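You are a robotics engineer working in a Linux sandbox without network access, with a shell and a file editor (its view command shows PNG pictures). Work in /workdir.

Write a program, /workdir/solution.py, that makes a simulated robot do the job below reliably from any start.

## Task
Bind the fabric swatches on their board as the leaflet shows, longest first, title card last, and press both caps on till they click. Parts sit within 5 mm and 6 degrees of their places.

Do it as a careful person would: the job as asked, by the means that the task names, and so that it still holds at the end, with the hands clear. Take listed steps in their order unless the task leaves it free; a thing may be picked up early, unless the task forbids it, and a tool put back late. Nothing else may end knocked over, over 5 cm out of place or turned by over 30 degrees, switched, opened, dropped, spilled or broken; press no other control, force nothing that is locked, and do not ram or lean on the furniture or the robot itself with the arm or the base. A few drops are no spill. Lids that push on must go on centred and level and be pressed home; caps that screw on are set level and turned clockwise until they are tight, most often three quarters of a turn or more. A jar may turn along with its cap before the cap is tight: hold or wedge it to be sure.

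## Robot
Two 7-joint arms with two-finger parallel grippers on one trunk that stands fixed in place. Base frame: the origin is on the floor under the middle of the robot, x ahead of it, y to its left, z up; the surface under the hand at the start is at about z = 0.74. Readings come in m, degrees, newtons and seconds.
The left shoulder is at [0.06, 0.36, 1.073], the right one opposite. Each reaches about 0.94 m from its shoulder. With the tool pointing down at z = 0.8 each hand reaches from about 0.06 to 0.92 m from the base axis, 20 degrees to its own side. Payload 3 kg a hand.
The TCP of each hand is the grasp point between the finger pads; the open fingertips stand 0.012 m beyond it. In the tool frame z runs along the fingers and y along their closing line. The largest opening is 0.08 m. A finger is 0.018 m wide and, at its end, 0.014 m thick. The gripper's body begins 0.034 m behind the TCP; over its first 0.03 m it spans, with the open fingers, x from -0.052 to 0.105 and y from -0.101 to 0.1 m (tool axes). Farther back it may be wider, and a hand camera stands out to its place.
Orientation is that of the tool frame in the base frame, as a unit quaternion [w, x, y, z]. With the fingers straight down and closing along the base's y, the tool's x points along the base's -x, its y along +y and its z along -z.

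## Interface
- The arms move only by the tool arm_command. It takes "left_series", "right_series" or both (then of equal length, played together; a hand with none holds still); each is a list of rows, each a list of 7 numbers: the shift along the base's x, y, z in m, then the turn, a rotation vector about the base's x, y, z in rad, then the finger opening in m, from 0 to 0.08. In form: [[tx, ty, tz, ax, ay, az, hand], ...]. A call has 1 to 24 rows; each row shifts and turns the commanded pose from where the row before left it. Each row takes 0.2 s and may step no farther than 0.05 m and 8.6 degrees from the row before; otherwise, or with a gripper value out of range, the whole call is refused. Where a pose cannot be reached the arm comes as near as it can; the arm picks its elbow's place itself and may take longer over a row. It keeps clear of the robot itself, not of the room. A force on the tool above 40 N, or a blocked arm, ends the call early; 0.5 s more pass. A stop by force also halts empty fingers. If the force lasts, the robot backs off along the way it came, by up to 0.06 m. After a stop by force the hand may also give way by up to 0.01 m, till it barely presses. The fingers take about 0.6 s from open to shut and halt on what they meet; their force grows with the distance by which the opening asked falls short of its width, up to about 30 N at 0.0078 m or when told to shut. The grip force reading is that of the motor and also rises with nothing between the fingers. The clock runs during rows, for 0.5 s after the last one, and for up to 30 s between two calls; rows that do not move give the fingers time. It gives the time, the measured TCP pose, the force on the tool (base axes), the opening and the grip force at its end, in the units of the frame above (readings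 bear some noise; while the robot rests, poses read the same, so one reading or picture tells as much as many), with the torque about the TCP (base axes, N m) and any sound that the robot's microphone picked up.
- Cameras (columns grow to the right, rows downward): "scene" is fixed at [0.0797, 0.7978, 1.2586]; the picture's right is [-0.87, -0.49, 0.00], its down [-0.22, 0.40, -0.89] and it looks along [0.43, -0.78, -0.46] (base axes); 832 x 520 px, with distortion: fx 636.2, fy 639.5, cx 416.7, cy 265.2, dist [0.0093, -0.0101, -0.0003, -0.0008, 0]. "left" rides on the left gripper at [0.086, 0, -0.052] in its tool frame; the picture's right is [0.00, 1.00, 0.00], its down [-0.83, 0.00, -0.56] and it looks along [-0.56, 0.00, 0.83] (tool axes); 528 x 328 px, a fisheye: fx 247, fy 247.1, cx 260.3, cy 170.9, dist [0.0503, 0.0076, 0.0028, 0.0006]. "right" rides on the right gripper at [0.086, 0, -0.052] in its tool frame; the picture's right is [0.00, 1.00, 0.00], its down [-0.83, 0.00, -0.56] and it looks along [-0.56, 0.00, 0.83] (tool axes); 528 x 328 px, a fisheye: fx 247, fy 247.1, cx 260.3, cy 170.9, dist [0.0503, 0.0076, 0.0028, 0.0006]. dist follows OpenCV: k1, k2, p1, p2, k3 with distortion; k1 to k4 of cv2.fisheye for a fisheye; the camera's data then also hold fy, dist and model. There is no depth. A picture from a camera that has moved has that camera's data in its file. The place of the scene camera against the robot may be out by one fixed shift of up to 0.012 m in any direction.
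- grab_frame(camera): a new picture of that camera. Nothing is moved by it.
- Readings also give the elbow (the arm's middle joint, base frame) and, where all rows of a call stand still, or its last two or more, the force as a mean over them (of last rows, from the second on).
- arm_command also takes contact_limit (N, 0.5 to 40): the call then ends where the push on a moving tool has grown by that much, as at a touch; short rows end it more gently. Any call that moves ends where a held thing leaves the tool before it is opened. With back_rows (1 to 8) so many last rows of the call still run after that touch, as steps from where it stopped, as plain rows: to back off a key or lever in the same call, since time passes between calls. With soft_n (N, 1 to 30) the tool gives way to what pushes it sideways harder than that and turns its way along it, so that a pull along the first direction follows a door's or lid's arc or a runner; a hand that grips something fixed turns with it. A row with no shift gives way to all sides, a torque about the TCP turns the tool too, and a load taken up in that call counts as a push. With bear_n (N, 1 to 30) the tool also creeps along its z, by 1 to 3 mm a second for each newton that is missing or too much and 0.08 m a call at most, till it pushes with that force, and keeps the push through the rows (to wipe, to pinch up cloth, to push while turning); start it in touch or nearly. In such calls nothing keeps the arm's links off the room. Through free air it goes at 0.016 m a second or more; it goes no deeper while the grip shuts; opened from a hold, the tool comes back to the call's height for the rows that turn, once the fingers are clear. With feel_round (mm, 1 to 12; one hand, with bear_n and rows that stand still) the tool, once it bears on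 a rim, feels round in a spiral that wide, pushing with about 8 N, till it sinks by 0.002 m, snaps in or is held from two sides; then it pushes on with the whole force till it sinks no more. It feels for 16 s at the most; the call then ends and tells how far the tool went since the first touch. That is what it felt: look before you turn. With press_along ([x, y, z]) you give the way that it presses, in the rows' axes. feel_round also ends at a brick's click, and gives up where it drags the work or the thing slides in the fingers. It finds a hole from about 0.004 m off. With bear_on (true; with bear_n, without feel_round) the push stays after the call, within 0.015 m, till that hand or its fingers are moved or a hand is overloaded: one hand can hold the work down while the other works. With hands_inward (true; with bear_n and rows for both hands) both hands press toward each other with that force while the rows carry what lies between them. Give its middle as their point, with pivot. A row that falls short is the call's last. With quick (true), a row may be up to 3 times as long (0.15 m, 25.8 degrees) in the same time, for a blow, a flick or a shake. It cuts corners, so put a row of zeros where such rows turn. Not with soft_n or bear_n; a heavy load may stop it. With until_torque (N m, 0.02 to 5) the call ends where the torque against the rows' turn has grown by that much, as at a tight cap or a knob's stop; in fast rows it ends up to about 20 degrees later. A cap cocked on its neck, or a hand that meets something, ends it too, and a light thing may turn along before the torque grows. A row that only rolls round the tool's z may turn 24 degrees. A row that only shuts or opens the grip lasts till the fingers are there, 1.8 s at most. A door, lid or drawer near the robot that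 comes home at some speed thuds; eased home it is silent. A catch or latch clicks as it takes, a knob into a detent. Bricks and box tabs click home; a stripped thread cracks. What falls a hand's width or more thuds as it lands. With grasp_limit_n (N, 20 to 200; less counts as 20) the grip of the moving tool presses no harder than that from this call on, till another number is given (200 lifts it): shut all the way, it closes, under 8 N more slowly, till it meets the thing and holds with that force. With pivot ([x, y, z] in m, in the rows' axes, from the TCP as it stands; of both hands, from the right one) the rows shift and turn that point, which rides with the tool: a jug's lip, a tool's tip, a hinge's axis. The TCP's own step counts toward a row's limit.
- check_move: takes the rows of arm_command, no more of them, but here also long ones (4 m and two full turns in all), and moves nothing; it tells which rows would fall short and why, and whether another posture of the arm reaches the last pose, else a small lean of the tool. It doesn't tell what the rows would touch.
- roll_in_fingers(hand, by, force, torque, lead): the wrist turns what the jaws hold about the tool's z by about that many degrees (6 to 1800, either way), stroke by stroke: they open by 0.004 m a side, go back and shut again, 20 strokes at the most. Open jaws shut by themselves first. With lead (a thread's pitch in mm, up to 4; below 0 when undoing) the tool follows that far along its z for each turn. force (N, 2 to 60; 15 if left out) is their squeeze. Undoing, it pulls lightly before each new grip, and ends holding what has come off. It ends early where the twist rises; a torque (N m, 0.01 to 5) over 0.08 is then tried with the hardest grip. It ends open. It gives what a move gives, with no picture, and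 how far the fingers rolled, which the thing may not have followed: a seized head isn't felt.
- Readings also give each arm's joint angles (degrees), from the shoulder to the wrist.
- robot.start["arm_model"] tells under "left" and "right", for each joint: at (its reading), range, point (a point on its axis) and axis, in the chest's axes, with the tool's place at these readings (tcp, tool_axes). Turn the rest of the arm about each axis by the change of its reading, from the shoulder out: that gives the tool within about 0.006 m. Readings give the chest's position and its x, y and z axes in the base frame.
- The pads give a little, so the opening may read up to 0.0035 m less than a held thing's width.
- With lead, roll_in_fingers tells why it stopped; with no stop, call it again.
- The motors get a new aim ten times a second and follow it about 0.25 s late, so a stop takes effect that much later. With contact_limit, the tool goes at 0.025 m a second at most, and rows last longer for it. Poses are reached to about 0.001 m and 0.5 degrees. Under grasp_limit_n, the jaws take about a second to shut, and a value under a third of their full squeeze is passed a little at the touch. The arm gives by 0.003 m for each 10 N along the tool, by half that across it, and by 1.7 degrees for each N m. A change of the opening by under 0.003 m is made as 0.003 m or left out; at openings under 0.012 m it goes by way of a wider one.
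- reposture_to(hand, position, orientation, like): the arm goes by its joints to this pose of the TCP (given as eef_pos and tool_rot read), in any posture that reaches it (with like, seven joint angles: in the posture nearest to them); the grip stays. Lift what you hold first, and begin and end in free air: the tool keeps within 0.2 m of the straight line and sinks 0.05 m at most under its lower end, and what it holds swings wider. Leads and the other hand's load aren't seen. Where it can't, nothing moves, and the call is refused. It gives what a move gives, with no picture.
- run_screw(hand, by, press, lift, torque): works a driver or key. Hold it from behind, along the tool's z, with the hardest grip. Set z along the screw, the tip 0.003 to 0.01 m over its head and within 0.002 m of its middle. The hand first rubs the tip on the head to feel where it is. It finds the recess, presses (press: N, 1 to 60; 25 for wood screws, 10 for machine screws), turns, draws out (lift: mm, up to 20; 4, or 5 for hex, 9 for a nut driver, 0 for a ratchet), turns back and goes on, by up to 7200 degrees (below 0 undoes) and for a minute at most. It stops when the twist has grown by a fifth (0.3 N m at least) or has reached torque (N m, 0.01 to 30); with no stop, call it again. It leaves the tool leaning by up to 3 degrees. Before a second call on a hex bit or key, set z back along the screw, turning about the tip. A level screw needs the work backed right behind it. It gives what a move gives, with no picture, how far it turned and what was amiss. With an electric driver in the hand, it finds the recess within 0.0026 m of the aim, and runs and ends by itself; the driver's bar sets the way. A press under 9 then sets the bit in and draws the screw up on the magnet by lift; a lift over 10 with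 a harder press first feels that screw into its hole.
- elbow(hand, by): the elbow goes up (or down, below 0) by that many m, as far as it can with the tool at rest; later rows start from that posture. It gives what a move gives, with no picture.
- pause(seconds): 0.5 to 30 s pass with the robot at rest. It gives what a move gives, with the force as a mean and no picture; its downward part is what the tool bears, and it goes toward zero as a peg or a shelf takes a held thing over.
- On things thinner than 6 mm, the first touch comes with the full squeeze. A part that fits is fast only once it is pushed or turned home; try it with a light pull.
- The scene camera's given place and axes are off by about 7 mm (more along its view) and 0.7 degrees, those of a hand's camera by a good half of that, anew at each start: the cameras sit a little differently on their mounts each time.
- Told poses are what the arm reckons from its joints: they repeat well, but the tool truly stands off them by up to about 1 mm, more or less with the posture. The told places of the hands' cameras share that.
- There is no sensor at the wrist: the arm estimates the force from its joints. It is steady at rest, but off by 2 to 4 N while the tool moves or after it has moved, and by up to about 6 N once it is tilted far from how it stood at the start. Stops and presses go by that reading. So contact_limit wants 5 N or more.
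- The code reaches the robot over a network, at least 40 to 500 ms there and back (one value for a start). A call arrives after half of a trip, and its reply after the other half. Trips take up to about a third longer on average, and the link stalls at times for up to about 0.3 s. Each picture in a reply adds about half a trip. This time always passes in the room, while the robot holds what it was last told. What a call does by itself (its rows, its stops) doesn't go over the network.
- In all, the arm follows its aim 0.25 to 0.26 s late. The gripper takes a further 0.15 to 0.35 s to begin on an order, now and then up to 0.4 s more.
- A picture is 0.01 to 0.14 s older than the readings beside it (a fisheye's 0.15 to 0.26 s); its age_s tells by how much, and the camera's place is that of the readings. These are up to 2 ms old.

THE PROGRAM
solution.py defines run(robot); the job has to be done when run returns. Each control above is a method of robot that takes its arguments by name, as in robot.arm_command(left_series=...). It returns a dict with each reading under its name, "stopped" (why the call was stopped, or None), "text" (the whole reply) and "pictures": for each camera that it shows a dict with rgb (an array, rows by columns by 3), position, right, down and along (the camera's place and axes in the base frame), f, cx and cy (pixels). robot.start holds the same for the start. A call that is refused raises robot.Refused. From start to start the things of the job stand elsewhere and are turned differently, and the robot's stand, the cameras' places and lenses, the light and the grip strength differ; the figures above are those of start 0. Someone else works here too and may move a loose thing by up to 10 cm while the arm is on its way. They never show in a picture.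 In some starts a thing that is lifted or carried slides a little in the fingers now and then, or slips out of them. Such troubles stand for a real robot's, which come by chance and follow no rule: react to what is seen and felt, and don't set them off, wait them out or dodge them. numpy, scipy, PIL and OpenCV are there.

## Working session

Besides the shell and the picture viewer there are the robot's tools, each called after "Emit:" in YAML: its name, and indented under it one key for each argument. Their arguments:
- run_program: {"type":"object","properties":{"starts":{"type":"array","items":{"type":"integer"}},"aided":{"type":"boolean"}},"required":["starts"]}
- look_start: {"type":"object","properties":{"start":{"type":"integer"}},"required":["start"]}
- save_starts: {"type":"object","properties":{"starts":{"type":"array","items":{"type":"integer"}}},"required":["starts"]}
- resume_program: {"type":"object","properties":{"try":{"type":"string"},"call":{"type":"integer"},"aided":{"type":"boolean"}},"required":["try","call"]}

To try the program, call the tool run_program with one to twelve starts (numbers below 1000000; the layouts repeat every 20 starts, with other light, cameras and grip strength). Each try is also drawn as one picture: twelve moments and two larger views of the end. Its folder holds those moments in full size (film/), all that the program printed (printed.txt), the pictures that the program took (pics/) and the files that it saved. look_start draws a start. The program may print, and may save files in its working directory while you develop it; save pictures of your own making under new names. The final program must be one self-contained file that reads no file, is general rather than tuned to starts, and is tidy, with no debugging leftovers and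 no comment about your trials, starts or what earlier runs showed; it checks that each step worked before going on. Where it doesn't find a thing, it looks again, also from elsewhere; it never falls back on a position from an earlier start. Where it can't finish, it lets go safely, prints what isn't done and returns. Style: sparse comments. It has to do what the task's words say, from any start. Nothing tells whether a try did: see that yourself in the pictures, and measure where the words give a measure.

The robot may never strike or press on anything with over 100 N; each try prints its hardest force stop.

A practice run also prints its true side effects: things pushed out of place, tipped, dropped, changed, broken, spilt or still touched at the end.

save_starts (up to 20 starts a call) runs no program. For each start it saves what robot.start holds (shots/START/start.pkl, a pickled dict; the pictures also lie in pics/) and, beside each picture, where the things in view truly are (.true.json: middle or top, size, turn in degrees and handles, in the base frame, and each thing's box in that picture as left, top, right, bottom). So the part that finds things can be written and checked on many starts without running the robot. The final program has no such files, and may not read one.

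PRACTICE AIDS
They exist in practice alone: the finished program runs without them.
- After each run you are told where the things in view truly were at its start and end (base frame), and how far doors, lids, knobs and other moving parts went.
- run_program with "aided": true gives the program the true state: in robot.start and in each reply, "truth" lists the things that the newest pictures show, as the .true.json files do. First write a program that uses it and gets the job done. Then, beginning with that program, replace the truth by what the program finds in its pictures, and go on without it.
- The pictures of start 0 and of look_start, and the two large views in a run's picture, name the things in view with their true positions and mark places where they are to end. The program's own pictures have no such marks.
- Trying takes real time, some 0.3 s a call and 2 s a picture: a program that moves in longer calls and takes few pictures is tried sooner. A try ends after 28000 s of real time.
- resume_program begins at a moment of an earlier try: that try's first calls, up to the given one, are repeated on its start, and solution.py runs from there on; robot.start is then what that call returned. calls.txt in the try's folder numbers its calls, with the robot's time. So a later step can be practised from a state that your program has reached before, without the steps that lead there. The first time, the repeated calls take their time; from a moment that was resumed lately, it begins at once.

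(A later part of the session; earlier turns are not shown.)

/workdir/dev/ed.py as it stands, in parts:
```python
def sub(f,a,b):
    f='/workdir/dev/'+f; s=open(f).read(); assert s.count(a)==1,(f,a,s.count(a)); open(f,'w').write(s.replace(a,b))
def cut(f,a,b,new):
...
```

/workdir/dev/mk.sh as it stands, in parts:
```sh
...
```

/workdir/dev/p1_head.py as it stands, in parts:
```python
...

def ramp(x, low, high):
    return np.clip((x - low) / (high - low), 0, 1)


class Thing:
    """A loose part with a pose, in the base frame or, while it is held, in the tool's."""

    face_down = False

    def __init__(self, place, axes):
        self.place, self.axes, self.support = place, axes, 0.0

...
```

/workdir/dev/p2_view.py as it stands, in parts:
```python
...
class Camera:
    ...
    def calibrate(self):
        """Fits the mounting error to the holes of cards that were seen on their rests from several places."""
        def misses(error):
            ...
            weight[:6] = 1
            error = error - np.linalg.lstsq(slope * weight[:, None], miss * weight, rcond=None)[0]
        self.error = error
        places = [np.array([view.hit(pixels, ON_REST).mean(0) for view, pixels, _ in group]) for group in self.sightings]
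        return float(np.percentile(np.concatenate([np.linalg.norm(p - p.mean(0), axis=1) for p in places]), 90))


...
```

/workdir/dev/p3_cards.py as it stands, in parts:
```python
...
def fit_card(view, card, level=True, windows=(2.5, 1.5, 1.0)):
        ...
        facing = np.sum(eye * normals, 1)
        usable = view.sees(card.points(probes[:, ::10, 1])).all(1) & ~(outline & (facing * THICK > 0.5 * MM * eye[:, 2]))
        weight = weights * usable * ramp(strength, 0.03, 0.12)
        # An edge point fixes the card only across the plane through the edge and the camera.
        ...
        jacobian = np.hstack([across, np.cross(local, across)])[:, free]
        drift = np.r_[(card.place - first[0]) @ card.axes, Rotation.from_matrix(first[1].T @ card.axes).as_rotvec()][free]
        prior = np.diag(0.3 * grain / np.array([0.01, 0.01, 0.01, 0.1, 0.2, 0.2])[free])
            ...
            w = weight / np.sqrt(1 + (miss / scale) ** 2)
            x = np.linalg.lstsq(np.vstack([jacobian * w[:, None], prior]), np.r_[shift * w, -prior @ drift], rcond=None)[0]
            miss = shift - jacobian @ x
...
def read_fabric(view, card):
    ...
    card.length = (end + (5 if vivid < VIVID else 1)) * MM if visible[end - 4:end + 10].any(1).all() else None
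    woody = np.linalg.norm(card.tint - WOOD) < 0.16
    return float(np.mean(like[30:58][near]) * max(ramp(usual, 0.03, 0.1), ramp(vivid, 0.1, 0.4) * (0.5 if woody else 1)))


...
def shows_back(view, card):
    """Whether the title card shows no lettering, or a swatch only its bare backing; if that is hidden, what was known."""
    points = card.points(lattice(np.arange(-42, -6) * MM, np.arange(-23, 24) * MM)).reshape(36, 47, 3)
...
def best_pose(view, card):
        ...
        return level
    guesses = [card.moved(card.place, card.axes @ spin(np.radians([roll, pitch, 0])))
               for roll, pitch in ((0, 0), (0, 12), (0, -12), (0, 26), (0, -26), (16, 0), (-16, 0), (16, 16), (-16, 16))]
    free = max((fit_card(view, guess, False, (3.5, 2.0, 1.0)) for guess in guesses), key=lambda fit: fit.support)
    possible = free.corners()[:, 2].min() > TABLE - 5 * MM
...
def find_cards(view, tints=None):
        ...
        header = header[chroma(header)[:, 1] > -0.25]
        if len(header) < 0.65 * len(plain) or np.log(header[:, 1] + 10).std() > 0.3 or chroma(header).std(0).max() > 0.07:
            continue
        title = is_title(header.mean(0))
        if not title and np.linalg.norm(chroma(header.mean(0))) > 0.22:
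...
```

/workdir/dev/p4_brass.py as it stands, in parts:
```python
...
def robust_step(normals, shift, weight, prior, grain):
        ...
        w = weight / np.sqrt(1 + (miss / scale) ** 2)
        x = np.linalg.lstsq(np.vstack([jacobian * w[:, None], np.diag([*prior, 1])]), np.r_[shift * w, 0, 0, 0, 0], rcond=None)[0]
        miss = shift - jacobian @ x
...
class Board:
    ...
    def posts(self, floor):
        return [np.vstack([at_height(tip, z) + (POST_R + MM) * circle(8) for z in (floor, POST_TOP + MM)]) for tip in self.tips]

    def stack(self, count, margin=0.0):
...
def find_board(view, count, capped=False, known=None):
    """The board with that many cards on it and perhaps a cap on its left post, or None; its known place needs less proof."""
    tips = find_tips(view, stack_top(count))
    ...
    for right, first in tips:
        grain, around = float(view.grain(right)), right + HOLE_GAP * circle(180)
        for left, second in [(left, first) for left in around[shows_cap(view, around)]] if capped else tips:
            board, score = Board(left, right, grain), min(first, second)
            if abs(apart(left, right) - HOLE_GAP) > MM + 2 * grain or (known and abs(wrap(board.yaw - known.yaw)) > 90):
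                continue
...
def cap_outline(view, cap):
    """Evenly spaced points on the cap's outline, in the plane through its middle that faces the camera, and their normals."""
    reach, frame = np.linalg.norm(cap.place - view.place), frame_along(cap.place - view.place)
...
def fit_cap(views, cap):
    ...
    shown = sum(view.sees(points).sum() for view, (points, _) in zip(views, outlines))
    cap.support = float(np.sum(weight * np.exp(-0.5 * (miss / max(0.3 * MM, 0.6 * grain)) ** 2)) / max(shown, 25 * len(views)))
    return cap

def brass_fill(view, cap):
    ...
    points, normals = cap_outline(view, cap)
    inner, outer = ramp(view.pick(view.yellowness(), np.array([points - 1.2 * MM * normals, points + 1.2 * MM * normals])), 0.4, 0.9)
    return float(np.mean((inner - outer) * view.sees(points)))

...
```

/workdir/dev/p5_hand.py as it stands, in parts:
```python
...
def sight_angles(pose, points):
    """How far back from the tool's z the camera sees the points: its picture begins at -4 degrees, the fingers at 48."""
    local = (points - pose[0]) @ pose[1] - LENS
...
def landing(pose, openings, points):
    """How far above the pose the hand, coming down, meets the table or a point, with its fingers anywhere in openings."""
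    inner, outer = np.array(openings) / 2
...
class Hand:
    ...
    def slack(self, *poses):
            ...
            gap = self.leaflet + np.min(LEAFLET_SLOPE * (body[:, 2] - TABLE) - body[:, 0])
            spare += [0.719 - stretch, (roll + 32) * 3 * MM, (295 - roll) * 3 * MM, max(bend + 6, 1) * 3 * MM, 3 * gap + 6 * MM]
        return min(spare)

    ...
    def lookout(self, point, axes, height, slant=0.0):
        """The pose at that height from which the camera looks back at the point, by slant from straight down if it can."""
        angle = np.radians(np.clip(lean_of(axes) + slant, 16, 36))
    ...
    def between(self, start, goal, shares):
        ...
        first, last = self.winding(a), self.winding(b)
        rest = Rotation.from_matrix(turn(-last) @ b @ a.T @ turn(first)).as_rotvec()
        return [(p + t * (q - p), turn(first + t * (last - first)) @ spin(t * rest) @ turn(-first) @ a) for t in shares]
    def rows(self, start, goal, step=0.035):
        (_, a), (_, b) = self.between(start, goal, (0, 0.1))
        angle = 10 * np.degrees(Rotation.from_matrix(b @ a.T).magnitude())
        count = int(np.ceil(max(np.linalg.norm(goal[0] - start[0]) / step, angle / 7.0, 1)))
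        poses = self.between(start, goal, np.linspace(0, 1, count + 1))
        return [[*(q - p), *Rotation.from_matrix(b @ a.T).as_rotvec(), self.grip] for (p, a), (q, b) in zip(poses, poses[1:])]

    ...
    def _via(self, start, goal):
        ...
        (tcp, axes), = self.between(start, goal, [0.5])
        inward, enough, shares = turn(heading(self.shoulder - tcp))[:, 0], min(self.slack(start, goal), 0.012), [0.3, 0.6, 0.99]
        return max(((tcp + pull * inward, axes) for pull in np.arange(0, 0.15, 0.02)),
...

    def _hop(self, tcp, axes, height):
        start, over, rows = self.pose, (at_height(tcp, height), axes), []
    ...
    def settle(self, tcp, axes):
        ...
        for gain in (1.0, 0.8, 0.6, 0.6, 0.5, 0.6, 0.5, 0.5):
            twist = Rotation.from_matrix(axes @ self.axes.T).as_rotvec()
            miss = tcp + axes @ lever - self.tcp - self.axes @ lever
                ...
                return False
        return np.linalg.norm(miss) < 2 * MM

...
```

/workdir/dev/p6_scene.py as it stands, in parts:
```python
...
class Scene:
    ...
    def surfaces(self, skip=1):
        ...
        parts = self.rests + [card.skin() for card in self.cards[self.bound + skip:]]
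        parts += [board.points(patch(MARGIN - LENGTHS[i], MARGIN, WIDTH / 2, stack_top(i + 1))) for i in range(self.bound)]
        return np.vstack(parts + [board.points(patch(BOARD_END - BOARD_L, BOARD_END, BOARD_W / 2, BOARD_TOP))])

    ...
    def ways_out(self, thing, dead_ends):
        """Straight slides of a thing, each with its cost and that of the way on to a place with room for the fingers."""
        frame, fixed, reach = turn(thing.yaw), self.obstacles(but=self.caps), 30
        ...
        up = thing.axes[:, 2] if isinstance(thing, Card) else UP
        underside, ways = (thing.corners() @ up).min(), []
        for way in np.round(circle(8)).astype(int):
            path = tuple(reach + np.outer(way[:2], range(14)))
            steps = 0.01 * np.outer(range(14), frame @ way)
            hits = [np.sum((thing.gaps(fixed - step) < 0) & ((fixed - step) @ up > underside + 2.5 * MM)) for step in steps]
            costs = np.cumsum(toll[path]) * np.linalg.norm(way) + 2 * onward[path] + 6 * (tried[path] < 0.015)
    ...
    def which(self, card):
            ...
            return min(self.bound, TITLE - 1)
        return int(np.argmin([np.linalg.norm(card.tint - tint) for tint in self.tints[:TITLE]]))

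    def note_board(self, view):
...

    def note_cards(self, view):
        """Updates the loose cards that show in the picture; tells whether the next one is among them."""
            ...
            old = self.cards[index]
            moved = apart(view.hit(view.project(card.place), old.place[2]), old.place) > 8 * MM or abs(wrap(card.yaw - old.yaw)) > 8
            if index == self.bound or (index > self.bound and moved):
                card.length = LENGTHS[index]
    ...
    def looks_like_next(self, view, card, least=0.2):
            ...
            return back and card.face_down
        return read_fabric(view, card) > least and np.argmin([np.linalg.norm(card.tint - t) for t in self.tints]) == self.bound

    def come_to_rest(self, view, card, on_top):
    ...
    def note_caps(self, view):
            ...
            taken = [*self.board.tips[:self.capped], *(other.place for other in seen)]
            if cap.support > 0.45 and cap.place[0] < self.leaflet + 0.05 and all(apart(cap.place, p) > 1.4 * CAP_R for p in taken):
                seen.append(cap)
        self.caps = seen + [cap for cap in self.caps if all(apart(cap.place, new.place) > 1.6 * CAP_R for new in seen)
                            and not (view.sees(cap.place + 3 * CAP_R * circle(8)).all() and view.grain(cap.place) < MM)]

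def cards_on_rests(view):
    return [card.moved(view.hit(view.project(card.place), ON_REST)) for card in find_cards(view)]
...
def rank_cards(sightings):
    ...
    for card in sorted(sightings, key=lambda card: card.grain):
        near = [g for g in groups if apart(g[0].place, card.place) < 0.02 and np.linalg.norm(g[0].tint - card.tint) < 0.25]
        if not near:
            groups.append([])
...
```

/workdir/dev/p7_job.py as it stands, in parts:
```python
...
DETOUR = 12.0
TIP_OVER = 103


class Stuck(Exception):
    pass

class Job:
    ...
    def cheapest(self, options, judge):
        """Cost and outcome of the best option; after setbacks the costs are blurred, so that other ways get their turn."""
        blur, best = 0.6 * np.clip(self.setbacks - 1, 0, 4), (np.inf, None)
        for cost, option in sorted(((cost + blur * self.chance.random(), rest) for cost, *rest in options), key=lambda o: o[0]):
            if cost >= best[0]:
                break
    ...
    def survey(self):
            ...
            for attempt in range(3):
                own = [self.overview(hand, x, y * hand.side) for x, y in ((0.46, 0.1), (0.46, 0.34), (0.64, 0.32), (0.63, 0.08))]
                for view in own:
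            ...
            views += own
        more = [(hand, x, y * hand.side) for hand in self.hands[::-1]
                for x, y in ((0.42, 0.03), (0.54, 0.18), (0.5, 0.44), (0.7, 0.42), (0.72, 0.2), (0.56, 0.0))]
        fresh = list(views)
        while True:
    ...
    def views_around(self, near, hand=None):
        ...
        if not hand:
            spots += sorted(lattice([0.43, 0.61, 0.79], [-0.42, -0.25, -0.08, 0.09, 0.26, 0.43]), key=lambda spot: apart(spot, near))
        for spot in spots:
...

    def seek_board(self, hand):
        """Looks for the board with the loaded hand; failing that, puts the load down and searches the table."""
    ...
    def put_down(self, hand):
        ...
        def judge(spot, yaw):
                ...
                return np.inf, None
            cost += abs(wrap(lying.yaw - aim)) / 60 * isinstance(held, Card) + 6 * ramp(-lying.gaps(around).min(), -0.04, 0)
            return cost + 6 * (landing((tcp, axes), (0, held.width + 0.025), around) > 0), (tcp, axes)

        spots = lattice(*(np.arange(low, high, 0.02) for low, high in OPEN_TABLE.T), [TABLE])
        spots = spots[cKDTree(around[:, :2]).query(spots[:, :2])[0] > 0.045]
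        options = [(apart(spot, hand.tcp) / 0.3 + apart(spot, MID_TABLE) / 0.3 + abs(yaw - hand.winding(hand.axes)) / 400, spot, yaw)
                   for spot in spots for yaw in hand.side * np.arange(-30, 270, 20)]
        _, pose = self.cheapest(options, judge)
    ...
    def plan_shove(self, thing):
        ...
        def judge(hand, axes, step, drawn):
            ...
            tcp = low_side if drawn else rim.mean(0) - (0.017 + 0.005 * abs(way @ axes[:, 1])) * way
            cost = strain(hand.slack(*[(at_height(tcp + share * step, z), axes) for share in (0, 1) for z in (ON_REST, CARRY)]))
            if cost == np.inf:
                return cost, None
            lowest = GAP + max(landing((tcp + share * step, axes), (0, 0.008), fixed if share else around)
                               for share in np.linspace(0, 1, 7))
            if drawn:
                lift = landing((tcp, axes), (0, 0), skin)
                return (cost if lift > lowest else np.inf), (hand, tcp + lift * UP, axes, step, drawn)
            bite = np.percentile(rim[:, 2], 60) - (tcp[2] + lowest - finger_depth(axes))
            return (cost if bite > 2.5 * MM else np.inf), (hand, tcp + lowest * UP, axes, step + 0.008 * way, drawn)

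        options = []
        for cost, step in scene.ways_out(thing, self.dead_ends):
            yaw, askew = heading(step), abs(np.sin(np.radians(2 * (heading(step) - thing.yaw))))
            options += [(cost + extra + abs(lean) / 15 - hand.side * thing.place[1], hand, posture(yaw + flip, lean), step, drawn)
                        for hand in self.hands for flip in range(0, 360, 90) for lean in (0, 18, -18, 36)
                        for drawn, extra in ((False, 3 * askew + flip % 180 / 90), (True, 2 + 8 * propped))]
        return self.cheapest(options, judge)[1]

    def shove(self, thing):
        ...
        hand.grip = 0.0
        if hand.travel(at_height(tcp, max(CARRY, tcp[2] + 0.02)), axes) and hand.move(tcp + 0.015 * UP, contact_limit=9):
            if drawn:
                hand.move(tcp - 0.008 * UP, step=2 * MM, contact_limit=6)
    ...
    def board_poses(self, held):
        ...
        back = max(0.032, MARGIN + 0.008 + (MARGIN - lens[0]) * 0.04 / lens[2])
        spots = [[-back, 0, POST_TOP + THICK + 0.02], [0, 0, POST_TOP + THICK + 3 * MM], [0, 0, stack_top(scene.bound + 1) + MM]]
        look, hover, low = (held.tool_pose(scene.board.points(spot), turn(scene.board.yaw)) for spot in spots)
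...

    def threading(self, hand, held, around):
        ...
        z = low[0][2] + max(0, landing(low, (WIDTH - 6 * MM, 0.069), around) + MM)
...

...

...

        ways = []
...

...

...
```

```bash
cd /workdir && mkdir -p keep/v7 && cp dev/p*.py keep/v7/ && cd dev && cat > /tmp/e2.py <<'EOF'
import sys; sys.path.insert(0,'/workdir/dev')
from ed import *
# ---- head
sub('p1_head.py','''def ramp(x, low, high):
    return np.clip((x - low) / (high - low), 0, 1)
''','''def ramp(x, low, high):
    return np.clip((x - low) / (high - low), 0, 1)


def twist(matrix):
    return Rotation.from_matrix(matrix).as_rotvec()


def solve(matrix, values):
    return np.linalg.lstsq(matrix, values, rcond=None)[0]
''')
# ---- view
sub('p2_view.py','''            error = error - np.linalg.lstsq(slope * weight[:, None], miss * weight, rcond=None)[0]
        self.error = error
        places = [np.array([view.hit(pixels, ON_REST).mean(0) for view, pixels, _ in group]) for group in self.sightings]
        return float(np.percentile(np.concatenate([np.linalg.norm(p - p.mean(0), axis=1) for p in places]), 90))
''','''            error = error - solve(slope * weight[:, None], miss * weight)
        self.error, scatter = error, []
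        for group in self.sightings:
            places = np.array([view.hit(pixels, ON_REST).mean(0) for view, pixels, _ in group])
            scatter.extend(np.linalg.norm(places - places.mean(0), axis=1))
        return float(np.percentile(scatter, 90)) if scatter else np.inf
''')
sub('p2_view.py','''"""Fits the mounting error to the holes of cards that were seen on their rests from several places."""''',
 '''"""Fits the mounting error to cards' holes that were seen from several places; returns their scatter."""''')
# ---- cards
sub('p3_cards.py','''        usable = view.sees(card.points(probes[:, ::10, 1])).all(1) & ~(outline & (facing * THICK > 0.5 * MM * eye[:, 2]))
''','''        flank_shows = outline & (facing * THICK > 0.5 * MM * eye[:, 2])
        usable = view.sees(card.points(probes[:, ::10, 1])).all(1) & ~flank_shows
''')
sub('p3_cards.py','''Rotation.from_matrix(first[1].T @ card.axes).as_rotvec()][free]''','''twist(first[1].T @ card.axes)][free]''')
sub('p3_cards.py','''x = np.linalg.lstsq(np.vstack([jacobian * w[:, None], prior]), np.r_[shift * w, -prior @ drift], rcond=None)[0]''',
 '''x = solve(np.vstack([jacobian * w[:, None], prior]), np.r_[shift * w, -prior @ drift])''')
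sub('p3_cards.py','''    woody = np.linalg.norm(card.tint - WOOD) < 0.16
    return float(np.mean(like[30:58][near]) * max(ramp(usual, 0.03, 0.1), ramp(vivid, 0.1, 0.4) * (0.5 if woody else 1)))
''','''    dyed = ramp(vivid, 0.1, 0.4) * (0.5 if np.linalg.norm(card.tint - WOOD) < 0.16 else 1)
    return float(np.mean(like[30:58][near]) * max(ramp(usual, 0.03, 0.1), dyed))
''')
sub('p3_cards.py','''"""Whether the title card shows no lettering, or a swatch only its bare backing; if that is hidden, what was known."""''',
 '''"""Whether the title card shows no lettering, or a swatch its bare backing; if hidden, what was known."""''')
sub('p3_cards.py','''    guesses = [card.moved(card.place, card.axes @ spin(np.radians([roll, pitch, 0])))
               for roll, pitch in ((0, 0), (0, 12), (0, -12), (0, 26), (0, -26), (16, 0), (-16, 0), (16, 16), (-16, 16))]
''','''    tilts = (0, 0), (0, 12), (0, -12), (0, 26), (0, -26), (16, 0), (-16, 0), (16, 16), (-16, 16)
    guesses = [card.moved(card.place, card.axes @ spin(np.radians([roll, pitch, 0]))) for roll, pitch in tilts]
''')
sub('p3_cards.py','''        if len(header) < 0.65 * len(plain) or np.log(header[:, 1] + 10).std() > 0.3 or chroma(header).std(0).max() > 0.07:
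            continue
''','''        if len(header) < 0.65 * len(plain):
            continue
        if np.log(header[:, 1] + 10).std() > 0.3 or chroma(header).std(0).max() > 0.07:
            continue
''')
# ---- brass
sub('p4_brass.py','''x = np.linalg.lstsq(np.vstack([jacobian * w[:, None], np.diag([*prior, 1])]), np.r_[shift * w, 0, 0, 0, 0], rcond=None)[0]''',
 '''x = solve(np.vstack([jacobian * w[:, None], np.diag([*prior, 1])]), np.r_[shift * w, 0, 0, 0, 0])''')
sub('p4_brass.py','''        return [np.vstack([at_height(tip, z) + (POST_R + MM) * circle(8) for z in (floor, POST_TOP + MM)]) for tip in self.tips]
''','''        rim = (POST_R + MM) * circle(8)
        return [np.vstack([at_height(tip, floor) + rim, tip + MM * UP + rim]) for tip in self.tips]
''')
sub('p4_brass.py','''"""The board with that many cards on it and perhaps a cap on its left post, or None; its known place needs less proof."""''',
 '''"""The board with that many cards and perhaps a cap on its left post, or None; a known place needs less proof."""''')
sub('p4_brass.py','''        grain, around = float(view.grain(right)), right + HOLE_GAP * circle(180)
        for left, second in [(left, first) for left in around[shows_cap(view, around)]] if capped else tips:
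''','''        grain, around = float(view.grain(right)), right + HOLE_GAP * circle(180)
        partners = [(left, first) for left in around[shows_cap(view, around)]] if capped else tips
        for left, second in partners:
''')
sub('p4_brass.py','''"""Evenly spaced points on the cap's outline, in the plane through its middle that faces the camera, and their normals."""''',
 '''"""Points on the cap's outline, in the plane through its middle that faces the camera, and their normals."""''')
sub('p4_brass.py','''    cap.support = float(np.sum(weight * np.exp(-0.5 * (miss / max(0.3 * MM, 0.6 * grain)) ** 2)) / max(shown, 25 * len(views)))
''','''    agree = weight * np.exp(-0.5 * (miss / max(0.3 * MM, 0.6 * grain)) ** 2)
    cap.support = float(agree.sum() / max(shown, 25 * len(views)))
''')
sub('p4_brass.py','''    inner, outer = ramp(view.pick(view.yellowness(), np.array([points - 1.2 * MM * normals, points + 1.2 * MM * normals])), 0.4, 0.9)
''','''    probes = np.array([points - 1.2 * MM * normals, points + 1.2 * MM * normals])
    inner, outer = ramp(view.pick(view.yellowness(), probes), 0.4, 0.9)
''')
# ---- hand
sub('p5_hand.py','''"""How far back from the tool's z the camera sees the points: its picture begins at -4 degrees, the fingers at 48."""''',
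 '''"""How far back from the tool's z the camera sees the points: its view begins at -4 degrees, the fingers at 48."""''')
sub('p5_hand.py','''"""How far above the pose the hand, coming down, meets the table or a point, with its fingers anywhere in openings."""''',
 '''"""How far above the pose the hand, coming down with any of the openings, meets the table or a point."""''')
sub('p5_hand.py','''            spare += [0.719 - stretch, (roll + 32) * 3 * MM, (295 - roll) * 3 * MM, max(bend + 6, 1) * 3 * MM, 3 * gap + 6 * MM]
''','''            spare += [0.719 - stretch, min(roll + 32, 295 - roll, max(bend + 6, 1)) * 3 * MM, 3 * gap + 6 * MM]
''')
sub('p5_hand.py','''"""The pose at that height from which the camera looks back at the point, by slant from straight down if it can."""''',
 '''"""The pose at that height from which the camera looks back at the point, about slant from straight down."""''')
sub('p5_hand.py','''rest = Rotation.from_matrix(turn(-last) @ b @ a.T @ turn(first)).as_rotvec()''','''rest = twist(turn(-last) @ b @ a.T @ turn(first))''')
sub('p5_hand.py','''angle = 10 * np.degrees(Rotation.from_matrix(b @ a.T).magnitude())''','''angle = 10 * np.degrees(np.linalg.norm(twist(b @ a.T)))''')
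sub('p5_hand.py','''*Rotation.from_matrix(b @ a.T).as_rotvec(), self.grip]''','''*twist(b @ a.T), self.grip]''')
cut('p5_hand.py','''        inward, enough, shares = turn''','''    def _hop''','''        inward, enough = turn(heading(self.shoulder - tcp))[:, 0], min(self.slack(start, goal), 0.012)

        def slack(via):
            return min(enough, *(self.slack(*self.between(end, via, (0.3, 0.6, 0.99))) for end in (start, goal)))

        return max(((tcp + pull * inward, axes) for pull in np.arange(0, 0.15, 0.02)), key=slack)

''')
cut('p5_hand.py','''            twist = Rotation.from_matrix(axes @ self.axes.T)''','''        return np.linalg.norm(miss) < 2 * MM''','''            askew = twist(axes @ self.axes.T)
            miss = tcp + axes @ lever - self.tcp - self.axes @ lever
            if np.hypot(*miss[:2]) < 0.3 * MM and abs(miss[2]) < 1.2 * MM and np.linalg.norm(askew) < 0.012:
                return True
            askew = askew * (np.linalg.norm(askew) > 0.006)
            by = (miss - np.cross(askew, self.axes @ lever)) * gain
            if not self.play(self.rows(self.pose, (self.tcp + by, spin(askew * gain) @ self.axes))):
                return False
''')
# ---- scene
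sub('p6_scene.py','''        parts += [board.points(patch(MARGIN - LENGTHS[i], MARGIN, WIDTH / 2, stack_top(i + 1))) for i in range(self.bound)]
''','''        for i in range(self.bound):
            parts.append(board.points(patch(MARGIN - LENGTHS[i], MARGIN, WIDTH / 2, stack_top(i + 1))))
''')
sub('p6_scene.py','''"""Straight slides of a thing, each with its cost and that of the way on to a place with room for the fingers."""''',
 '''"""Straight slides of a thing, each with the cost of the whole way to a place with room for the fingers."""''')
sub('p6_scene.py','''        underside, ways = (thing.corners() @ up).min(), []
''','''        sill, ways = (thing.corners() @ up).min() + 2.5 * MM, []
''')
sub('p6_scene.py','''((fixed - step) @ up > underside + 2.5 * MM))''','''((fixed - step) @ up > sill))''')
sub('p6_scene.py','''            moved = apart(view.hit(view.project(card.place), old.place[2]), old.place) > 8 * MM or abs(wrap(card.yaw - old.yaw)) > 8
''','''            shift = apart(view.hit(view.project(card.place), old.place[2]), old.place)
            moved = shift > 8 * MM or abs(wrap(card.yaw - old.yaw)) > 8
''')
sub('p6_scene.py','''        return read_fabric(view, card) > least and np.argmin([np.linalg.norm(card.tint - t) for t in self.tints]) == self.bound
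''','''        return read_fabric(view, card) > least and nearest_tint(card, self.tints) == self.bound
''')
sub('p6_scene.py','''        return int(np.argmin([np.linalg.norm(card.tint - tint) for tint in self.tints[:TITLE]]))
''','''        return nearest_tint(card, self.tints[:TITLE])
''')
sub('p6_scene.py','''            if cap.support > 0.45 and cap.place[0] < self.leaflet + 0.05 and all(apart(cap.place, p) > 1.4 * CAP_R for p in taken):
''','''            alone = all(apart(cap.place, place) > 1.4 * CAP_R for place in taken)
            if alone and cap.support > 0.45 and cap.place[0] < self.leaflet + 0.05:
''')
cut('p6_scene.py','''        self.caps = seen + [cap for cap in self.caps''','''def cards_on_rests''','''        others = [cap for cap in self.caps if all(apart(cap.place, new.place) > 1.6 * CAP_R for new in seen)]
        self.caps = seen + [cap for cap in others if not in_plain_view(view, cap)]


def in_plain_view(view, cap):
    return view.sees(cap.place + 3 * CAP_R * circle(8)).all() and view.grain(cap.place) < MM


def nearest_tint(card, tints):
    return int(np.argmin([np.linalg.norm(card.tint - tint) for tint in tints]))


''')
sub('p6_scene.py','''        near = [g for g in groups if apart(g[0].place, card.place) < 0.02 and np.linalg.norm(g[0].tint - card.tint) < 0.25]
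''','''        near = [group for group in groups
                if apart(group[0].place, card.place) < 0.02 and np.linalg.norm(group[0].tint - card.tint) < 0.25]
''')
# ---- job
sub('p7_job.py','''TIP_OVER = 103
''','''TIP_OVER = 103
OVERVIEWS = (0.46, 0.1), (0.46, 0.34), (0.64, 0.32), (0.63, 0.08)
MORE_OVERVIEWS = (0.42, 0.03), (0.54, 0.18), (0.5, 0.44), (0.7, 0.42), (0.72, 0.2), (0.56, 0.0)
SEARCH_GRID = lattice([0.43, 0.61, 0.79], [-0.42, -0.25, -0.08, 0.09, 0.26, 0.43])
''')
cut('p7_job.py','''        """Cost and outcome of the best option;''','''            if cost >= best[0]:''','''        """Cost and outcome of the best option; after setbacks the costs are blurred, so that other ways get a turn."""
        blur, best = 0.6 * np.clip(self.setbacks - 1, 0, 4), (np.inf, None)
        options = [(cost + blur * self.chance.random(), rest) for cost, *rest in options]
        for cost, option in sorted(options, key=lambda option: option[0]):
''')
sub('p7_job.py','''for x, y in ((0.46, 0.1), (0.46, 0.34), (0.64, 0.32), (0.63, 0.08))]''','''for x, y in OVERVIEWS]''')
sub('p7_job.py','''        more = [(hand, x, y * hand.side) for hand in self.hands[::-1]
                for x, y in ((0.42, 0.03), (0.54, 0.18), (0.5, 0.44), (0.7, 0.42), (0.72, 0.2), (0.56, 0.0))]
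''','''        more = [(hand, x, y * hand.side) for hand in self.hands[::-1] for x, y in MORE_OVERVIEWS]
''')
cut('p7_job.py','''            spots += sorted(lattice(''','''    def seek_board''','''            spots += sorted(SEARCH_GRID, key=lambda spot: apart(spot, near))
        for x, y, _ in spots:
            yield self.look_at(np.array([np.clip(x, 0.42, self.scene.leaflet - 0.04), y, ON_REST]), 0.89, hand=hand)

''')
sub('p7_job.py','''            cost += abs(wrap(lying.yaw - aim)) / 60 * isinstance(held, Card) + 6 * ramp(-lying.gaps(around).min(), -0.04, 0)
''','''            cost += abs(wrap(lying.yaw - aim)) / 60 * isinstance(held, Card)
            cost += 6 * ramp(-lying.gaps(around).min(), -0.04, 0)
''')
sub('p7_job.py','''        options = [(apart(spot, hand.tcp) / 0.3 + apart(spot, MID_TABLE) / 0.3 + abs(yaw - hand.winding(hand.axes)) / 400, spot, yaw)
''','''        winding = hand.winding(hand.axes)
        options = [((apart(spot, hand.tcp) + apart(spot, MID_TABLE)) / 0.3 + abs(yaw - winding) / 400, spot, yaw)
''')
cut('p7_job.py','''            cost = strain(hand.slack(*[(at_height(tcp + share * step''','''        options = []
        for cost, step in scene.ways_out''','''            ends = [(at_height(end, z), axes) for end in (tcp, tcp + step) for z in (ON_REST, CARRY)]
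            cost = strain(hand.slack(*ends))
            if cost == np.inf:
                return cost, None
            lift = GAP + max(landing((tcp + share * step, axes), (0, 0.008), fixed if share else around)
                             for share in np.linspace(0, 1, 7))
            if drawn:
                top = landing((tcp, axes), (0, 0), skin)
                works, lift = top > lift, top
            else:
                bite = np.percentile(rim[:, 2], 60) - (tcp[2] + lift - finger_depth(axes))
                works, step = bite > 2.5 * MM, step + 0.008 * way
            return cost if works else np.inf, (hand, tcp + lift * UP, axes, step, drawn)

''')
sub('p7_job.py','''            options += [(cost + extra + abs(lean) / 15 - hand.side * thing.place[1], hand, posture(yaw + flip, lean), step, drawn)
''','''            options += [(cost + extra + abs(lean) / 15 - hand.side * thing.place[1],
                         hand, posture(yaw + flip, lean), step, drawn)
''')
sub('p7_job.py','''        if hand.travel(at_height(tcp, max(CARRY, tcp[2] + 0.02)), axes) and hand.move(tcp + 0.015 * UP, contact_limit=9):
''','''        above = at_height(tcp, max(CARRY, tcp[2] + 0.02))
        if hand.travel(above, axes) and hand.move(tcp + 0.015 * UP, contact_limit=9):
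''')
cut('p7_job.py','''        spots = [[-back, 0, POST_TOP''','''    def threading''','''        spots = ([-back, 0, POST_TOP + THICK + 0.02], [0, 0, POST_TOP + THICK + 3 * MM],
                 [0, 0, stack_top(scene.bound + 1) + MM])
        return [held.tool_pose(scene.board.points(spot), turn(scene.board.yaw)) for spot in spots]

''')
sub('p7_job.py','''        return (cost + max(0, z - low[0][2] - 8 * MM) / (5 * MM), z) if z < hover[0][2] - 7.5 * MM else (np.inf, None)
''','''        if z >= hover[0][2] - 7.5 * MM:
            return np.inf, None
        return cost + max(0, z - low[0][2] - 8 * MM) / (5 * MM), z
''')
sub('p7_job.py','''"""The hand, the hold and the opening for the next card; a hold that doesn't suit the board is the last choice."""''',
 '''"""The hand, the hold and the opening for the next card; a hold that doesn't suit the board comes last."""''')
sub('p7_job.py','''        backs = [back * MM for back in (35, 29, 42, 49, 58, 68, 82, 100, 120, 140, 15, 0) if back * MM < card.length - 0.021]
''','''        backs = np.array([35, 29, 42, 49, 58, 68, 82, 100, 120, 140, 15, 0]) * MM
''')
sub('p7_job.py','''                   for back in backs for tight, *opening in openings]''','''                   for back in backs[backs < card.length - 0.021] for tight, *opening in openings]''')
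sub('p7_job.py','''            if hand.held and hand.load.place[2] < POST_TOP + 1.5 * MM and rim_match(view, scene.board, scene.bound) > -0.2:
''','''            if hand.held and hand.load.place[2] < POST_TOP + 1.5 * MM and scene.board_stayed(view):
''')
sub('p7_job.py','''            if not z or rim_match(view, scene.board, scene.bound) < -0.2:''','''            if not z or not scene.board_stayed(view):''')
sub('p7_job.py','''            if not there or not steady or rim_match(view, scene.board, scene.bound) < -0.2:''','''            if not (there and steady and scene.board_stayed(view)):''')
sub('p6_scene.py','''    def note_cards(self, view):''','''    def board_stayed(self, view):
        return rim_match(view, self.board, self.bound) > -0.2

    def note_cards(self, view):''')
cut('p7_job.py','''            return (cost + sum(penalty''','''    def plan_cap''','''            if cost == np.inf:
                return cost, None
            for opening, penalty in ((0.025, 20), (0.034, 2)):
                cost += penalty * (landing((tcp, axes), (0.014, opening), around) > 0)
            return cost, axes

        bearing = heading(tip - hand.shoulder)
        options = [(abs(roll - 30) / 300, posture(bearing + roll * hand.side, lean)) for roll in range(-30, 300, 10)]
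        cost, axes = self.cheapest(options, judge)
        return (cost, axes) if cost < 20 else (np.inf, None)

    def post_lookouts(self, hand, axes):
        """Poses from which a hand that holds a cap sees both posts from one side, the better one first."""
        tcp, _ = hand.lookout(self.scene.board.place, axes, CARRY - 5 * MM, 22 - lean_of(axes))
        poses = [(tcp + aside * axes[:, 1] * [1, 1, 0], axes) for aside in (0.04, -0.04)]
        return sorted(poses, key=lambda pose: -min(hand.slack(pose), 0.04))

''')
sub('p7_job.py','''"""The hand, its pose and its opening for the cap; an overturned one is taken so that leaning the hand rights it."""''',
 '''"""The hand, its pose and its opening for the cap; an overturned one is taken so that a lean rights it."""''')
cut('p7_job.py','''            lift = max(0, landing((tcp, axes), (0.015, opening + 4 * MM)''','''        ways = []''','''            if cost == np.inf:
                return cost, None
            lift = max(0, landing((tcp, axes), (0.015, opening + 4 * MM), around) + GAP)
            return cost + lift / MM if lift < 4.5 * MM else np.inf, (hand, tcp + lift * UP - cap.place, axes, opening)

''')
cut('p7_job.py','''        return self.cheapest([(cost + tight + 0.5 - hand.side * cap.place[1]''','''    def pick_cap''','''        options = []
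        for cost, hand, yaw, lean in ways:
            roll = hand.side * (hand.winding(posture(yaw, 0)) - heading(cap.place - hand.shoulder))
            cost += 0.5 - hand.side * cap.place[1] + abs(roll - 30) / 300
            options += [(cost, hand, posture(yaw, lean), 0.034), (cost + 1, hand, posture(yaw, lean), 0.024)]
        return self.cheapest(options, judge)[1]

''')
sub('p7_job.py','''            aim = scene.board.tips[scene.capped] + (CAP_H / 2 + 3 * MM) * UP + turn(hand.winding(axes)) @ guesses[misses]
''','''            aim = scene.board.tips[scene.capped] + turn(hand.winding(axes)) @ guesses[misses]
            aim[2] += CAP_H / 2 + 3 * MM
''')
EOF
python /tmp/e2.py && for f in p*.py; do awk -v f=$f 'length>120{print f":"NR": "$0}' $f; done; ./mk.sh; cat /tmp/t21.py; cat /tmp/off.py; cat /tmp/t11.py | head -40
```

```text
import sys; sys.path.insert(0,'/tmp')
from off import *
rng=np.random.default_rng(int(sys.argv[1]))
def layout():
    job=Job(R(0)); sc=job.scene
    while True:
        cards=[None]*8; dx=rng.choice([-0.05,0,0.05,0.1])
        for side,order in ((-1,(3,7,0,5)),(1,(2,6,1,4))):
            c=np.array([dx+rng.uniform(0.53,0.72),rng.uniform(-0.33,-0.12) if side<0 else rng.uniform(0.17,0.42),ON_REST]); f=turn(rng.uniform(-22,22))
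            for j,i in enumerate(order): cards[i]=Card(c+f@[LENGTHS[i]/2-MARGIN,(j-1.5)*0.087,0],f,LENGTHS[i],i==7)
        u=rng.random(); y=rng.uniform(-35,35)+180*(u<0.25) if u<0.9 else rng.uniform(-180,180); f=turn(y)
        mid=np.array([dx+rng.uniform(0.46,0.68),rng.uniform(-0.16,0.16),0])+f[:,0]*(BOARD_L/2-BOARD_END)
        sc.board=Board(mid+f[:,1]*0.016,mid-f[:,1]*0.016,MM); sc.lay_out(cards,[None]*8)
        B=sc.board.points(patch(BOARD_END-BOARD_L,BOARD_END,BOARD_W/2,0))[:,:2]
        P=[np.vstack([sc.rests[i] for i in o]+[cards[i].skin() for i in o])[:,:2] for o in ((3,7,0,5),(2,6,1,4))]
        d=lambda a,b: cKDTree(a).query(b)[0].min()
        if min(d(B,P[0]),d(B,P[1]),d(*P))>0.02: break
    while len(sc.caps)<2:
        p=np.array([dx+rng.uniform(0.42,0.75),rng.uniform(-0.45,0.45),TABLE+CAP_H/2])
        if d(np.vstack([B,*P,*[c.place[None,:2] for c in sc.caps]]),p[None,:2])>0.028: sc.caps.append(Cap(p,turn(0)))
    sc.leaflet=max([sc.leaflet]+[c.place[0]+CAP_R+12*MM for c in sc.caps])
    for h in job.hands: h.leaflet=sc.leaflet
    return job
for n in range(int(sys.argv[2])):
    job=layout(); sc=job.scene; out=[]
    for sc.bound in range(8):
        p=job.plan_card()
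        if not p: out.append('card%d NONE at %s yaw %d'%(sc.bound,np.round(sc.card.place[:2],2),sc.card.yaw)); continue
        h,held,o=p
        if job.threading(h,held,sc.obstacles())[0]>99: out.append('card%d*'%sc.bound)
    sc.bound=8
    for sc.capped in range(2):
        cap=min(sc.caps,key=lambda c:apart(c.place,sc.board.place)); p=job.plan_cap(cap); sc.caps.remove(cap)
        if not p: out.append('cap NONE at %s'%np.round(cap.place[:2],2))
        elif job.capping(p[0],lean_of(p[2]))[0]>99: out.append('cap*')
    print(n,'posts',np.round(sc.board.place[:2],2),round(sc.board.yaw),'leaf %.2f'%sc.leaflet,out,flush=True)
import sys; sys.path.insert(0,"/workdir/dev")
from util import *
class R:
    def __init__(s,n): s.start=pickle.load(open(f'/workdir/shots/{n}/start.pkl','rb'))
def build(n):
    job=Job(R(n)); sc=job.scene; T=truth(n)
    cs=sorted(tcards(T),key=lambda c:-c[0])
    if len(cs)<8: return None
    b=[t for t in T if t['name']=='swatch board'][0]; y=b['yaw']+90; f=turn(y)
    mid=np.array(b['centre'])+f[:,0]*(BOARD_L/2-BOARD_END)
    sc.board=Board(mid+f[:,1]*0.016,mid-f[:,1]*0.016,MM)
    sc.lay_out([Card(at_height(p,ON_REST),turn(y),LENGTHS[i],i==7) for i,(L,p,y) in enumerate(cs)],[None]*8)
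    sc.caps=[Cap(np.array(t['centre']),turn(0)) for t in T if 'cap' in t['name']]
    sc.leaflet=max([sc.leaflet]+[c.place[0]+CAP_R+12*MM for c in sc.caps])
    for h in job.hands: h.leaflet=sc.leaflet
    return job
if __name__=='__main__':
  for n in range(20):
    job=build(n)
    if not job: print(n,'incomplete'); continue
    sc=job.scene; out=[]; t0=time.time()
    for sc.bound in range(8):
        p=job.plan_card()
        if not p: out.append('NONE'); continue
        h,held,o=p; q=-held.place@held.axes*1000
        c=job.threading(h,held,sc.obstacles())[0]
        out.append('%s%d/%d/%d/%d%s'%(h.name[0],-q[0],round(np.degrees(np.arcsin(held.axes[2,0]))),round(q[2]),o*1000,'' if c<99 else '*'))
    sc.bound=8; t1=time.time()
    for sc.capped in range(2):
        cap=min(sc.caps,key=lambda c:apart(c.place,sc.board.place)); p=job.plan_cap(cap); sc.caps.remove(cap)
        out.append('NONE' if not p else '%s%d/%d/%d%s'%(p[0].name[0].upper(),p[0].winding(p[2]),round(lean_of(p[2])),p[3]*1000,'' if job.capping(p[0],lean_of(p[2]))[0]<99 else '*'))
    print(n,' '.join(out),'%.1f %.1f'%(t1-t0,time.time()-t1))
import sys; sys.path.insert(0,'/workdir/dev')
from util import *
import re
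T=[np.array(t) for t in ((-.2,.17),(.37,.06),(-.11,-.15),(.13,-.57),(.01,.01),(.36,-.45),(.15,.23),(-.42,0))]
n=0
for f in sorted(glob.glob('/workdir/runs/022_start*/v*.pkl')):
    d=pickle.load(open(f,'rb'))
    D=[t for t in d['truth'] or [] if t['name'] in('fabric swatch','title card') and t['tilt']>150 and t['centre'][2]<0.77 and apart(t['centre'],d['pic']['position'])<0.1]
    if not D: continue
    n+=1
    if n%3: continue
    v=lv(f); t=D[0]
    C=[c for c in find_cards(v,T) if apart(c.points([MARGIN-t['size'][1]/2,0,0]),t['centre'])<0.02]
    print(f[-16:-4],t['tilt'],[(bool(c.face_down),round(c.tilt),round(c.support,2),round(c.place[2]*1000,1)) for c in C],end=' | ')
```

```bash
cd /workdir/dev && python - <<'EOF'
from ed import *
sub('p7_job.py','return cost if works else np.inf, (hand','return (cost if works else np.inf), (hand')
sub('p7_job.py','''            return cost + lift / MM if lift < 4.5 * MM else np.inf, (hand, tcp + lift * UP - cap.place, axes, opening)
''','''            if lift >= 4.5 * MM:
                return np.inf, None
            return cost + lift / MM, (hand, tcp + lift * UP - cap.place, axes, opening)
''')
EOF
head -20 util.py; cat /tmp/t13.py | head -40
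```

```text
import sys,glob,pickle,os,json,time
import numpy as np
sys.path.insert(0,'/workdir/dev')
from mont import mont
src=''.join(open(f).read() for f in sorted(glob.glob('/workdir/dev/p[0-9]_*.py')))
open('/tmp/sol.py','w').write(src)
sys.path.insert(0,'/tmp')
from sol import *
def loadview(f,cam):
    d=pickle.load(open(f,'rb')); h=d['cam']; q=d[h+'_tool_rot']
    v=View(d['pic'],cam,np.array(d[h+'_eef_pos']),Rotation.from_quat([q[1],q[2],q[3],q[0]]).as_matrix(),d[h+'_opening'])
    v.truth=d.get('truth'); v.name=f
    return v
def truth(s):
    seen={}
    for c in ['scene','left','right']:
        for t in json.load(open(f'/workdir/shots/{s%20}/pics/000_{c}.true.json'))['things']:
            seen[(t['name'],tuple(t['centre']))]=t
    return list(seen.values())
def tcards(T):
import sys; sys.path.insert(0,'/tmp')
from off import *
rng=np.random.default_rng(int(sys.argv[1]))
res=[]
for it in range(int(sys.argv[2])):
    n=rng.integers(20); job=build(n)
    if not job: continue
    sc=job.scene; sc.bound=k=rng.integers(8); c0=sc.card
    for _ in range(300):
        t=rng.random(); p=c0.place*(1-t)+sc.board.place*t+rng.normal(0,0.025,3)
        c=c0.moved(at_height(p,TABLE+THICK),turn(c0.yaw+t*wrap(sc.board.yaw-c0.yaw)+rng.normal(0,8)))
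        if c.gaps(sc.obstacles()).min()>0 and c.corners()[:,0].max()<sc.leaflet: break
    else: continue
    sc.cards[k]=c; out=[]; t0=time.time()
    for job.setbacks in range(1,9):
        if job.plan_card(): out.append('PICK'); break
        try: h,tcp,axes,step,drawn=job.plan_shove(sc.card)
        except TypeError: out.append('STUCK'); break
        if not drawn: step=step-0.008*step/np.linalg.norm(step)
        hit=max(np.sum(sc.card.gaps(sc.obstacles(but=sc.caps)-s*step)<-MM) for s in np.linspace(0,1,8))
        out.append('%s%s%s'%('D' if drawn else 'P',np.round(step[:2]*100).astype(int).tolist(),'!%d'%hit if hit else ''))
        for cap in sc.caps:
            if any(sc.card.gaps(cap.place[None]-s*step)[0]<CAP_R for s in np.linspace(0,1,8)):
                while sc.card.gaps(cap.place[None]-step)[0]<CAP_R or any(sc.card.gaps(cap.place[None]-s*step)[0]<CAP_R-MM for s in np.linspace(0,1,8)): cap.place=cap.place+step/np.linalg.norm(step)*2*MM
        sc.cards[k]=sc.card.moved(sc.card.place+step)
    if out!=['PICK']: print(n,k,np.round(c.place[:2],3),round(c.yaw),' '.join(out),'%.1f'%(time.time()-t0))
    res.append(out[-1]=='PICK')
print(len(res),sum(res))
```

```bash
cd /workdir/dev && sed -i "s#glob.glob('/workdir/dev/p\[0-9\]_\*.py')#glob.glob(os.environ.get('SRC','/workdir/dev')+'/p[0-9]_*.py')#" util.py && strip() { sed -E 's/ [0-9]+\.[0-9]( [0-9]+\.[0-9])?$//'; }
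for src in /workdir/keep/v7 /workdir/dev; do n=$(basename $src); rm -rf /tmp/__pycache__; (SRC=$src python /tmp/off.py | strip; SRC=$src python /tmp/t13.py 3 25 | strip; SRC=$src python /tmp/t11.py) > /tmp/cmp_$n.txt 2>&1; done; diff /tmp/cmp_v7.txt /tmp/cmp_dev.txt && echo SAME; wc /tmp/cmp_dev.txt; tail -c 600 /tmp/cmp_dev.txt
```

```text
SAME
  29  519 4380 /tmp/cmp_dev.txt
180 [(True, 0, 0.95, np.float64(744.7))] | start34/v095 180 [(True, 0, 0.88, np.float64(745.4))] | start34/v098 180 [(True, 0, 0.95, np.float64(744.4))] | start34/v101 180 [(True, 0, 0.89, np.float64(745.0))] | start34/v104 180 [(True, 0, 0.89, np.float64(745.0))] | start34/v107 180 [(True, 0, 0.96, np.float64(745.1))] | start34/v110 180 [(True, 0, 1.0, np.float64(746.4))] | _start7/v112 180 [(True, 0, 1.0, np.float64(745.2))] | _start7/v115 180 [(True, 0, 1.0, np.float64(745.9))] | _start7/v119 180 [(True, 0, 0.98, np.float64(745.3))] | _start7/v122 180 [(True, 0, 0.97, np.float64(745.4))] | 
```

```bash
cd /workdir && cat > /tmp/t22.py <<'EOF'
import sys; sys.path.insert(0,'/workdir/dev')
from util import *
for r in sorted(glob.glob('/workdir/runs/0[123]*_start*')):
    if not os.path.exists(r+'/log.txt'): continue
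    L=open(r+'/log.txt').read().split('\n'); last={}; out=[]; busy={}
    for i,l in enumerate(L):
        if not l.startswith('  look'): continue
        f=r+'/'+l.split()[1]
        if not os.path.exists(f): continue
        T=pickle.load(open(f,'rb')).get('truth') or []
        caps=[t for t in T if 'cap' in t['name']]
        for t in T:
            n=t['name']
            if 'rest' in n: k=(n,t['centre'][1]>0)
            elif 'board' in n or 'leaflet' in n: k=(n,)
            elif n in('fabric swatch','title card'): k=(n,round(t['size'][1],3))
            else: continue
            if k in last:
                j,o=last[k]; d=apart(o['centre'],t['centre']); seg=' '.join(L[j:i])
                quiet=not any(w in seg for w in('grasp_limit','SHOVE','bear_n','INJECT','op 0.055','op 0.054','op 0.056','op 0.0 '))
                if d>0.015 and (quiet or len(k)==1 or 'rest' in n) and 'SHOVE' not in seg and 'bear_n' not in seg: out.append('%s %s d=%d dz=%d dyaw=%d'%(l.split()[1][:4],k,d*1000,(t['centre'][2]-o['centre'][2])*1000,wrap(t['yaw']-o['yaw'])))
            last[k]=(i,t)
    if out: print(r[14:],out[:3])
EOF
python /tmp/t22.py | cut -c1-250; ls runs | wc -l
```

```text
014_start4 ["v019 ('fabric swatch', 0.168) d=223 dz=-80 dyaw=3"]
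016_start10 ["v083 ('title card', 0.063) d=97 dz=-81 dyaw=-2"]
016_start15 ["v036 ('fabric swatch', 0.138) d=103 dz=-76 dyaw=163"]
017_start1 ["v026 ('fabric swatch', 0.153) d=311 dz=-75 dyaw=11"]
017_start19 ["v005 ('swatch board',) d=92 dz=0 dyaw=0"]
019_start12 ["v099 ('title card', 0.063) d=45 dz=-83 dyaw=-99"]
019_start7 ["v109 ('swatch board',) d=16 dz=0 dyaw=-8", "v109 ('card rest', True) d=19 dz=0 dyaw=1"]
022_start0 ["v030 ('fabric swatch', 0.168) d=24 dz=-42 dyaw=-1"]
022_start7 ["v118 ('title card', 0.063) d=40 dz=-84 dyaw=76"]
024_start47 ["v041 ('fabric swatch', 0.123) d=157 dz=-82 dyaw=3", "v047 ('fabric swatch', 0.123) d=159 dz=-77 dyaw=-2"]
025_start53 ["v071 ('title card', 0.063) d=120 dz=-84 dyaw=-7"]
030_start12 ["v075 ('fabric swatch', 0.108) d=97 dz=-55 dyaw=6"]
030_start3 ["v086 ('fabric swatch', 0.108) d=55 dz=-82 dyaw=3"]
031_start3 ["v019 ('swatch board',) d=58 dz=0 dyaw=0"]
031_start75 ["v125 ('title card', 0.063) d=125 dz=-75 dyaw=3"]
031_start78 ["v091 ('fabric swatch', 0.123) d=156 dz=-70 dyaw=16", "v143 ('title card', 0.063) d=95 dz=-84 dyaw=73"]
032_start3 ["v072 ('card rest', False) d=20 dz=0 dyaw=-1"]
032_start69 ["v026 ('swatch board',) d=18 dz=0 dyaw=-3"]
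111
```

```bash
cd /workdir/dev && python - <<'EOF'
from ed import *
cut('p7_job.py','    def finish(self, refusal):',None,'''    def finish(self):
        """Lays down what is still held and takes both hands out of the way."""
        for hand in sorted(self.hands, key=lambda hand: hand.held is None):
            try:
                self.put_down(hand)
                hand.park()
            except hand.robot.Refused as reason:
                print(f"The {hand.name} hand could not be parked: {reason}")


def run(robot):
    job = Job(robot)
    scene = job.scene
    try:
        job.survey()
        while scene.bound < len(LENGTHS):
            job.bind_card()
        while scene.capped < 2:
            job.fit_cap_on()
        job.inspect_caps()
    except Exception as trouble:
        print(f"Not done: {trouble}; {scene.bound} of {len(LENGTHS)} cards and {scene.capped} of 2 caps are on.")
    else:
        print("Done: all cards are bound and both caps are on.")
    job.finish()
''')
EOF
cat > giveup.py <<'EOF'

_tc=Job.thread_card
def thread_card(self,hand):
    if self.scene.bound==1:
        self.regard_card(hand); hand.travel(*self.board_poses(hand.held)[0])
        raise Stuck('forced give-up')
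    return _tc(self,hand)
Job.thread_card=thread_card
EOF
./mk.sh dbg.py giveup.py
```

```text
(no output)
```

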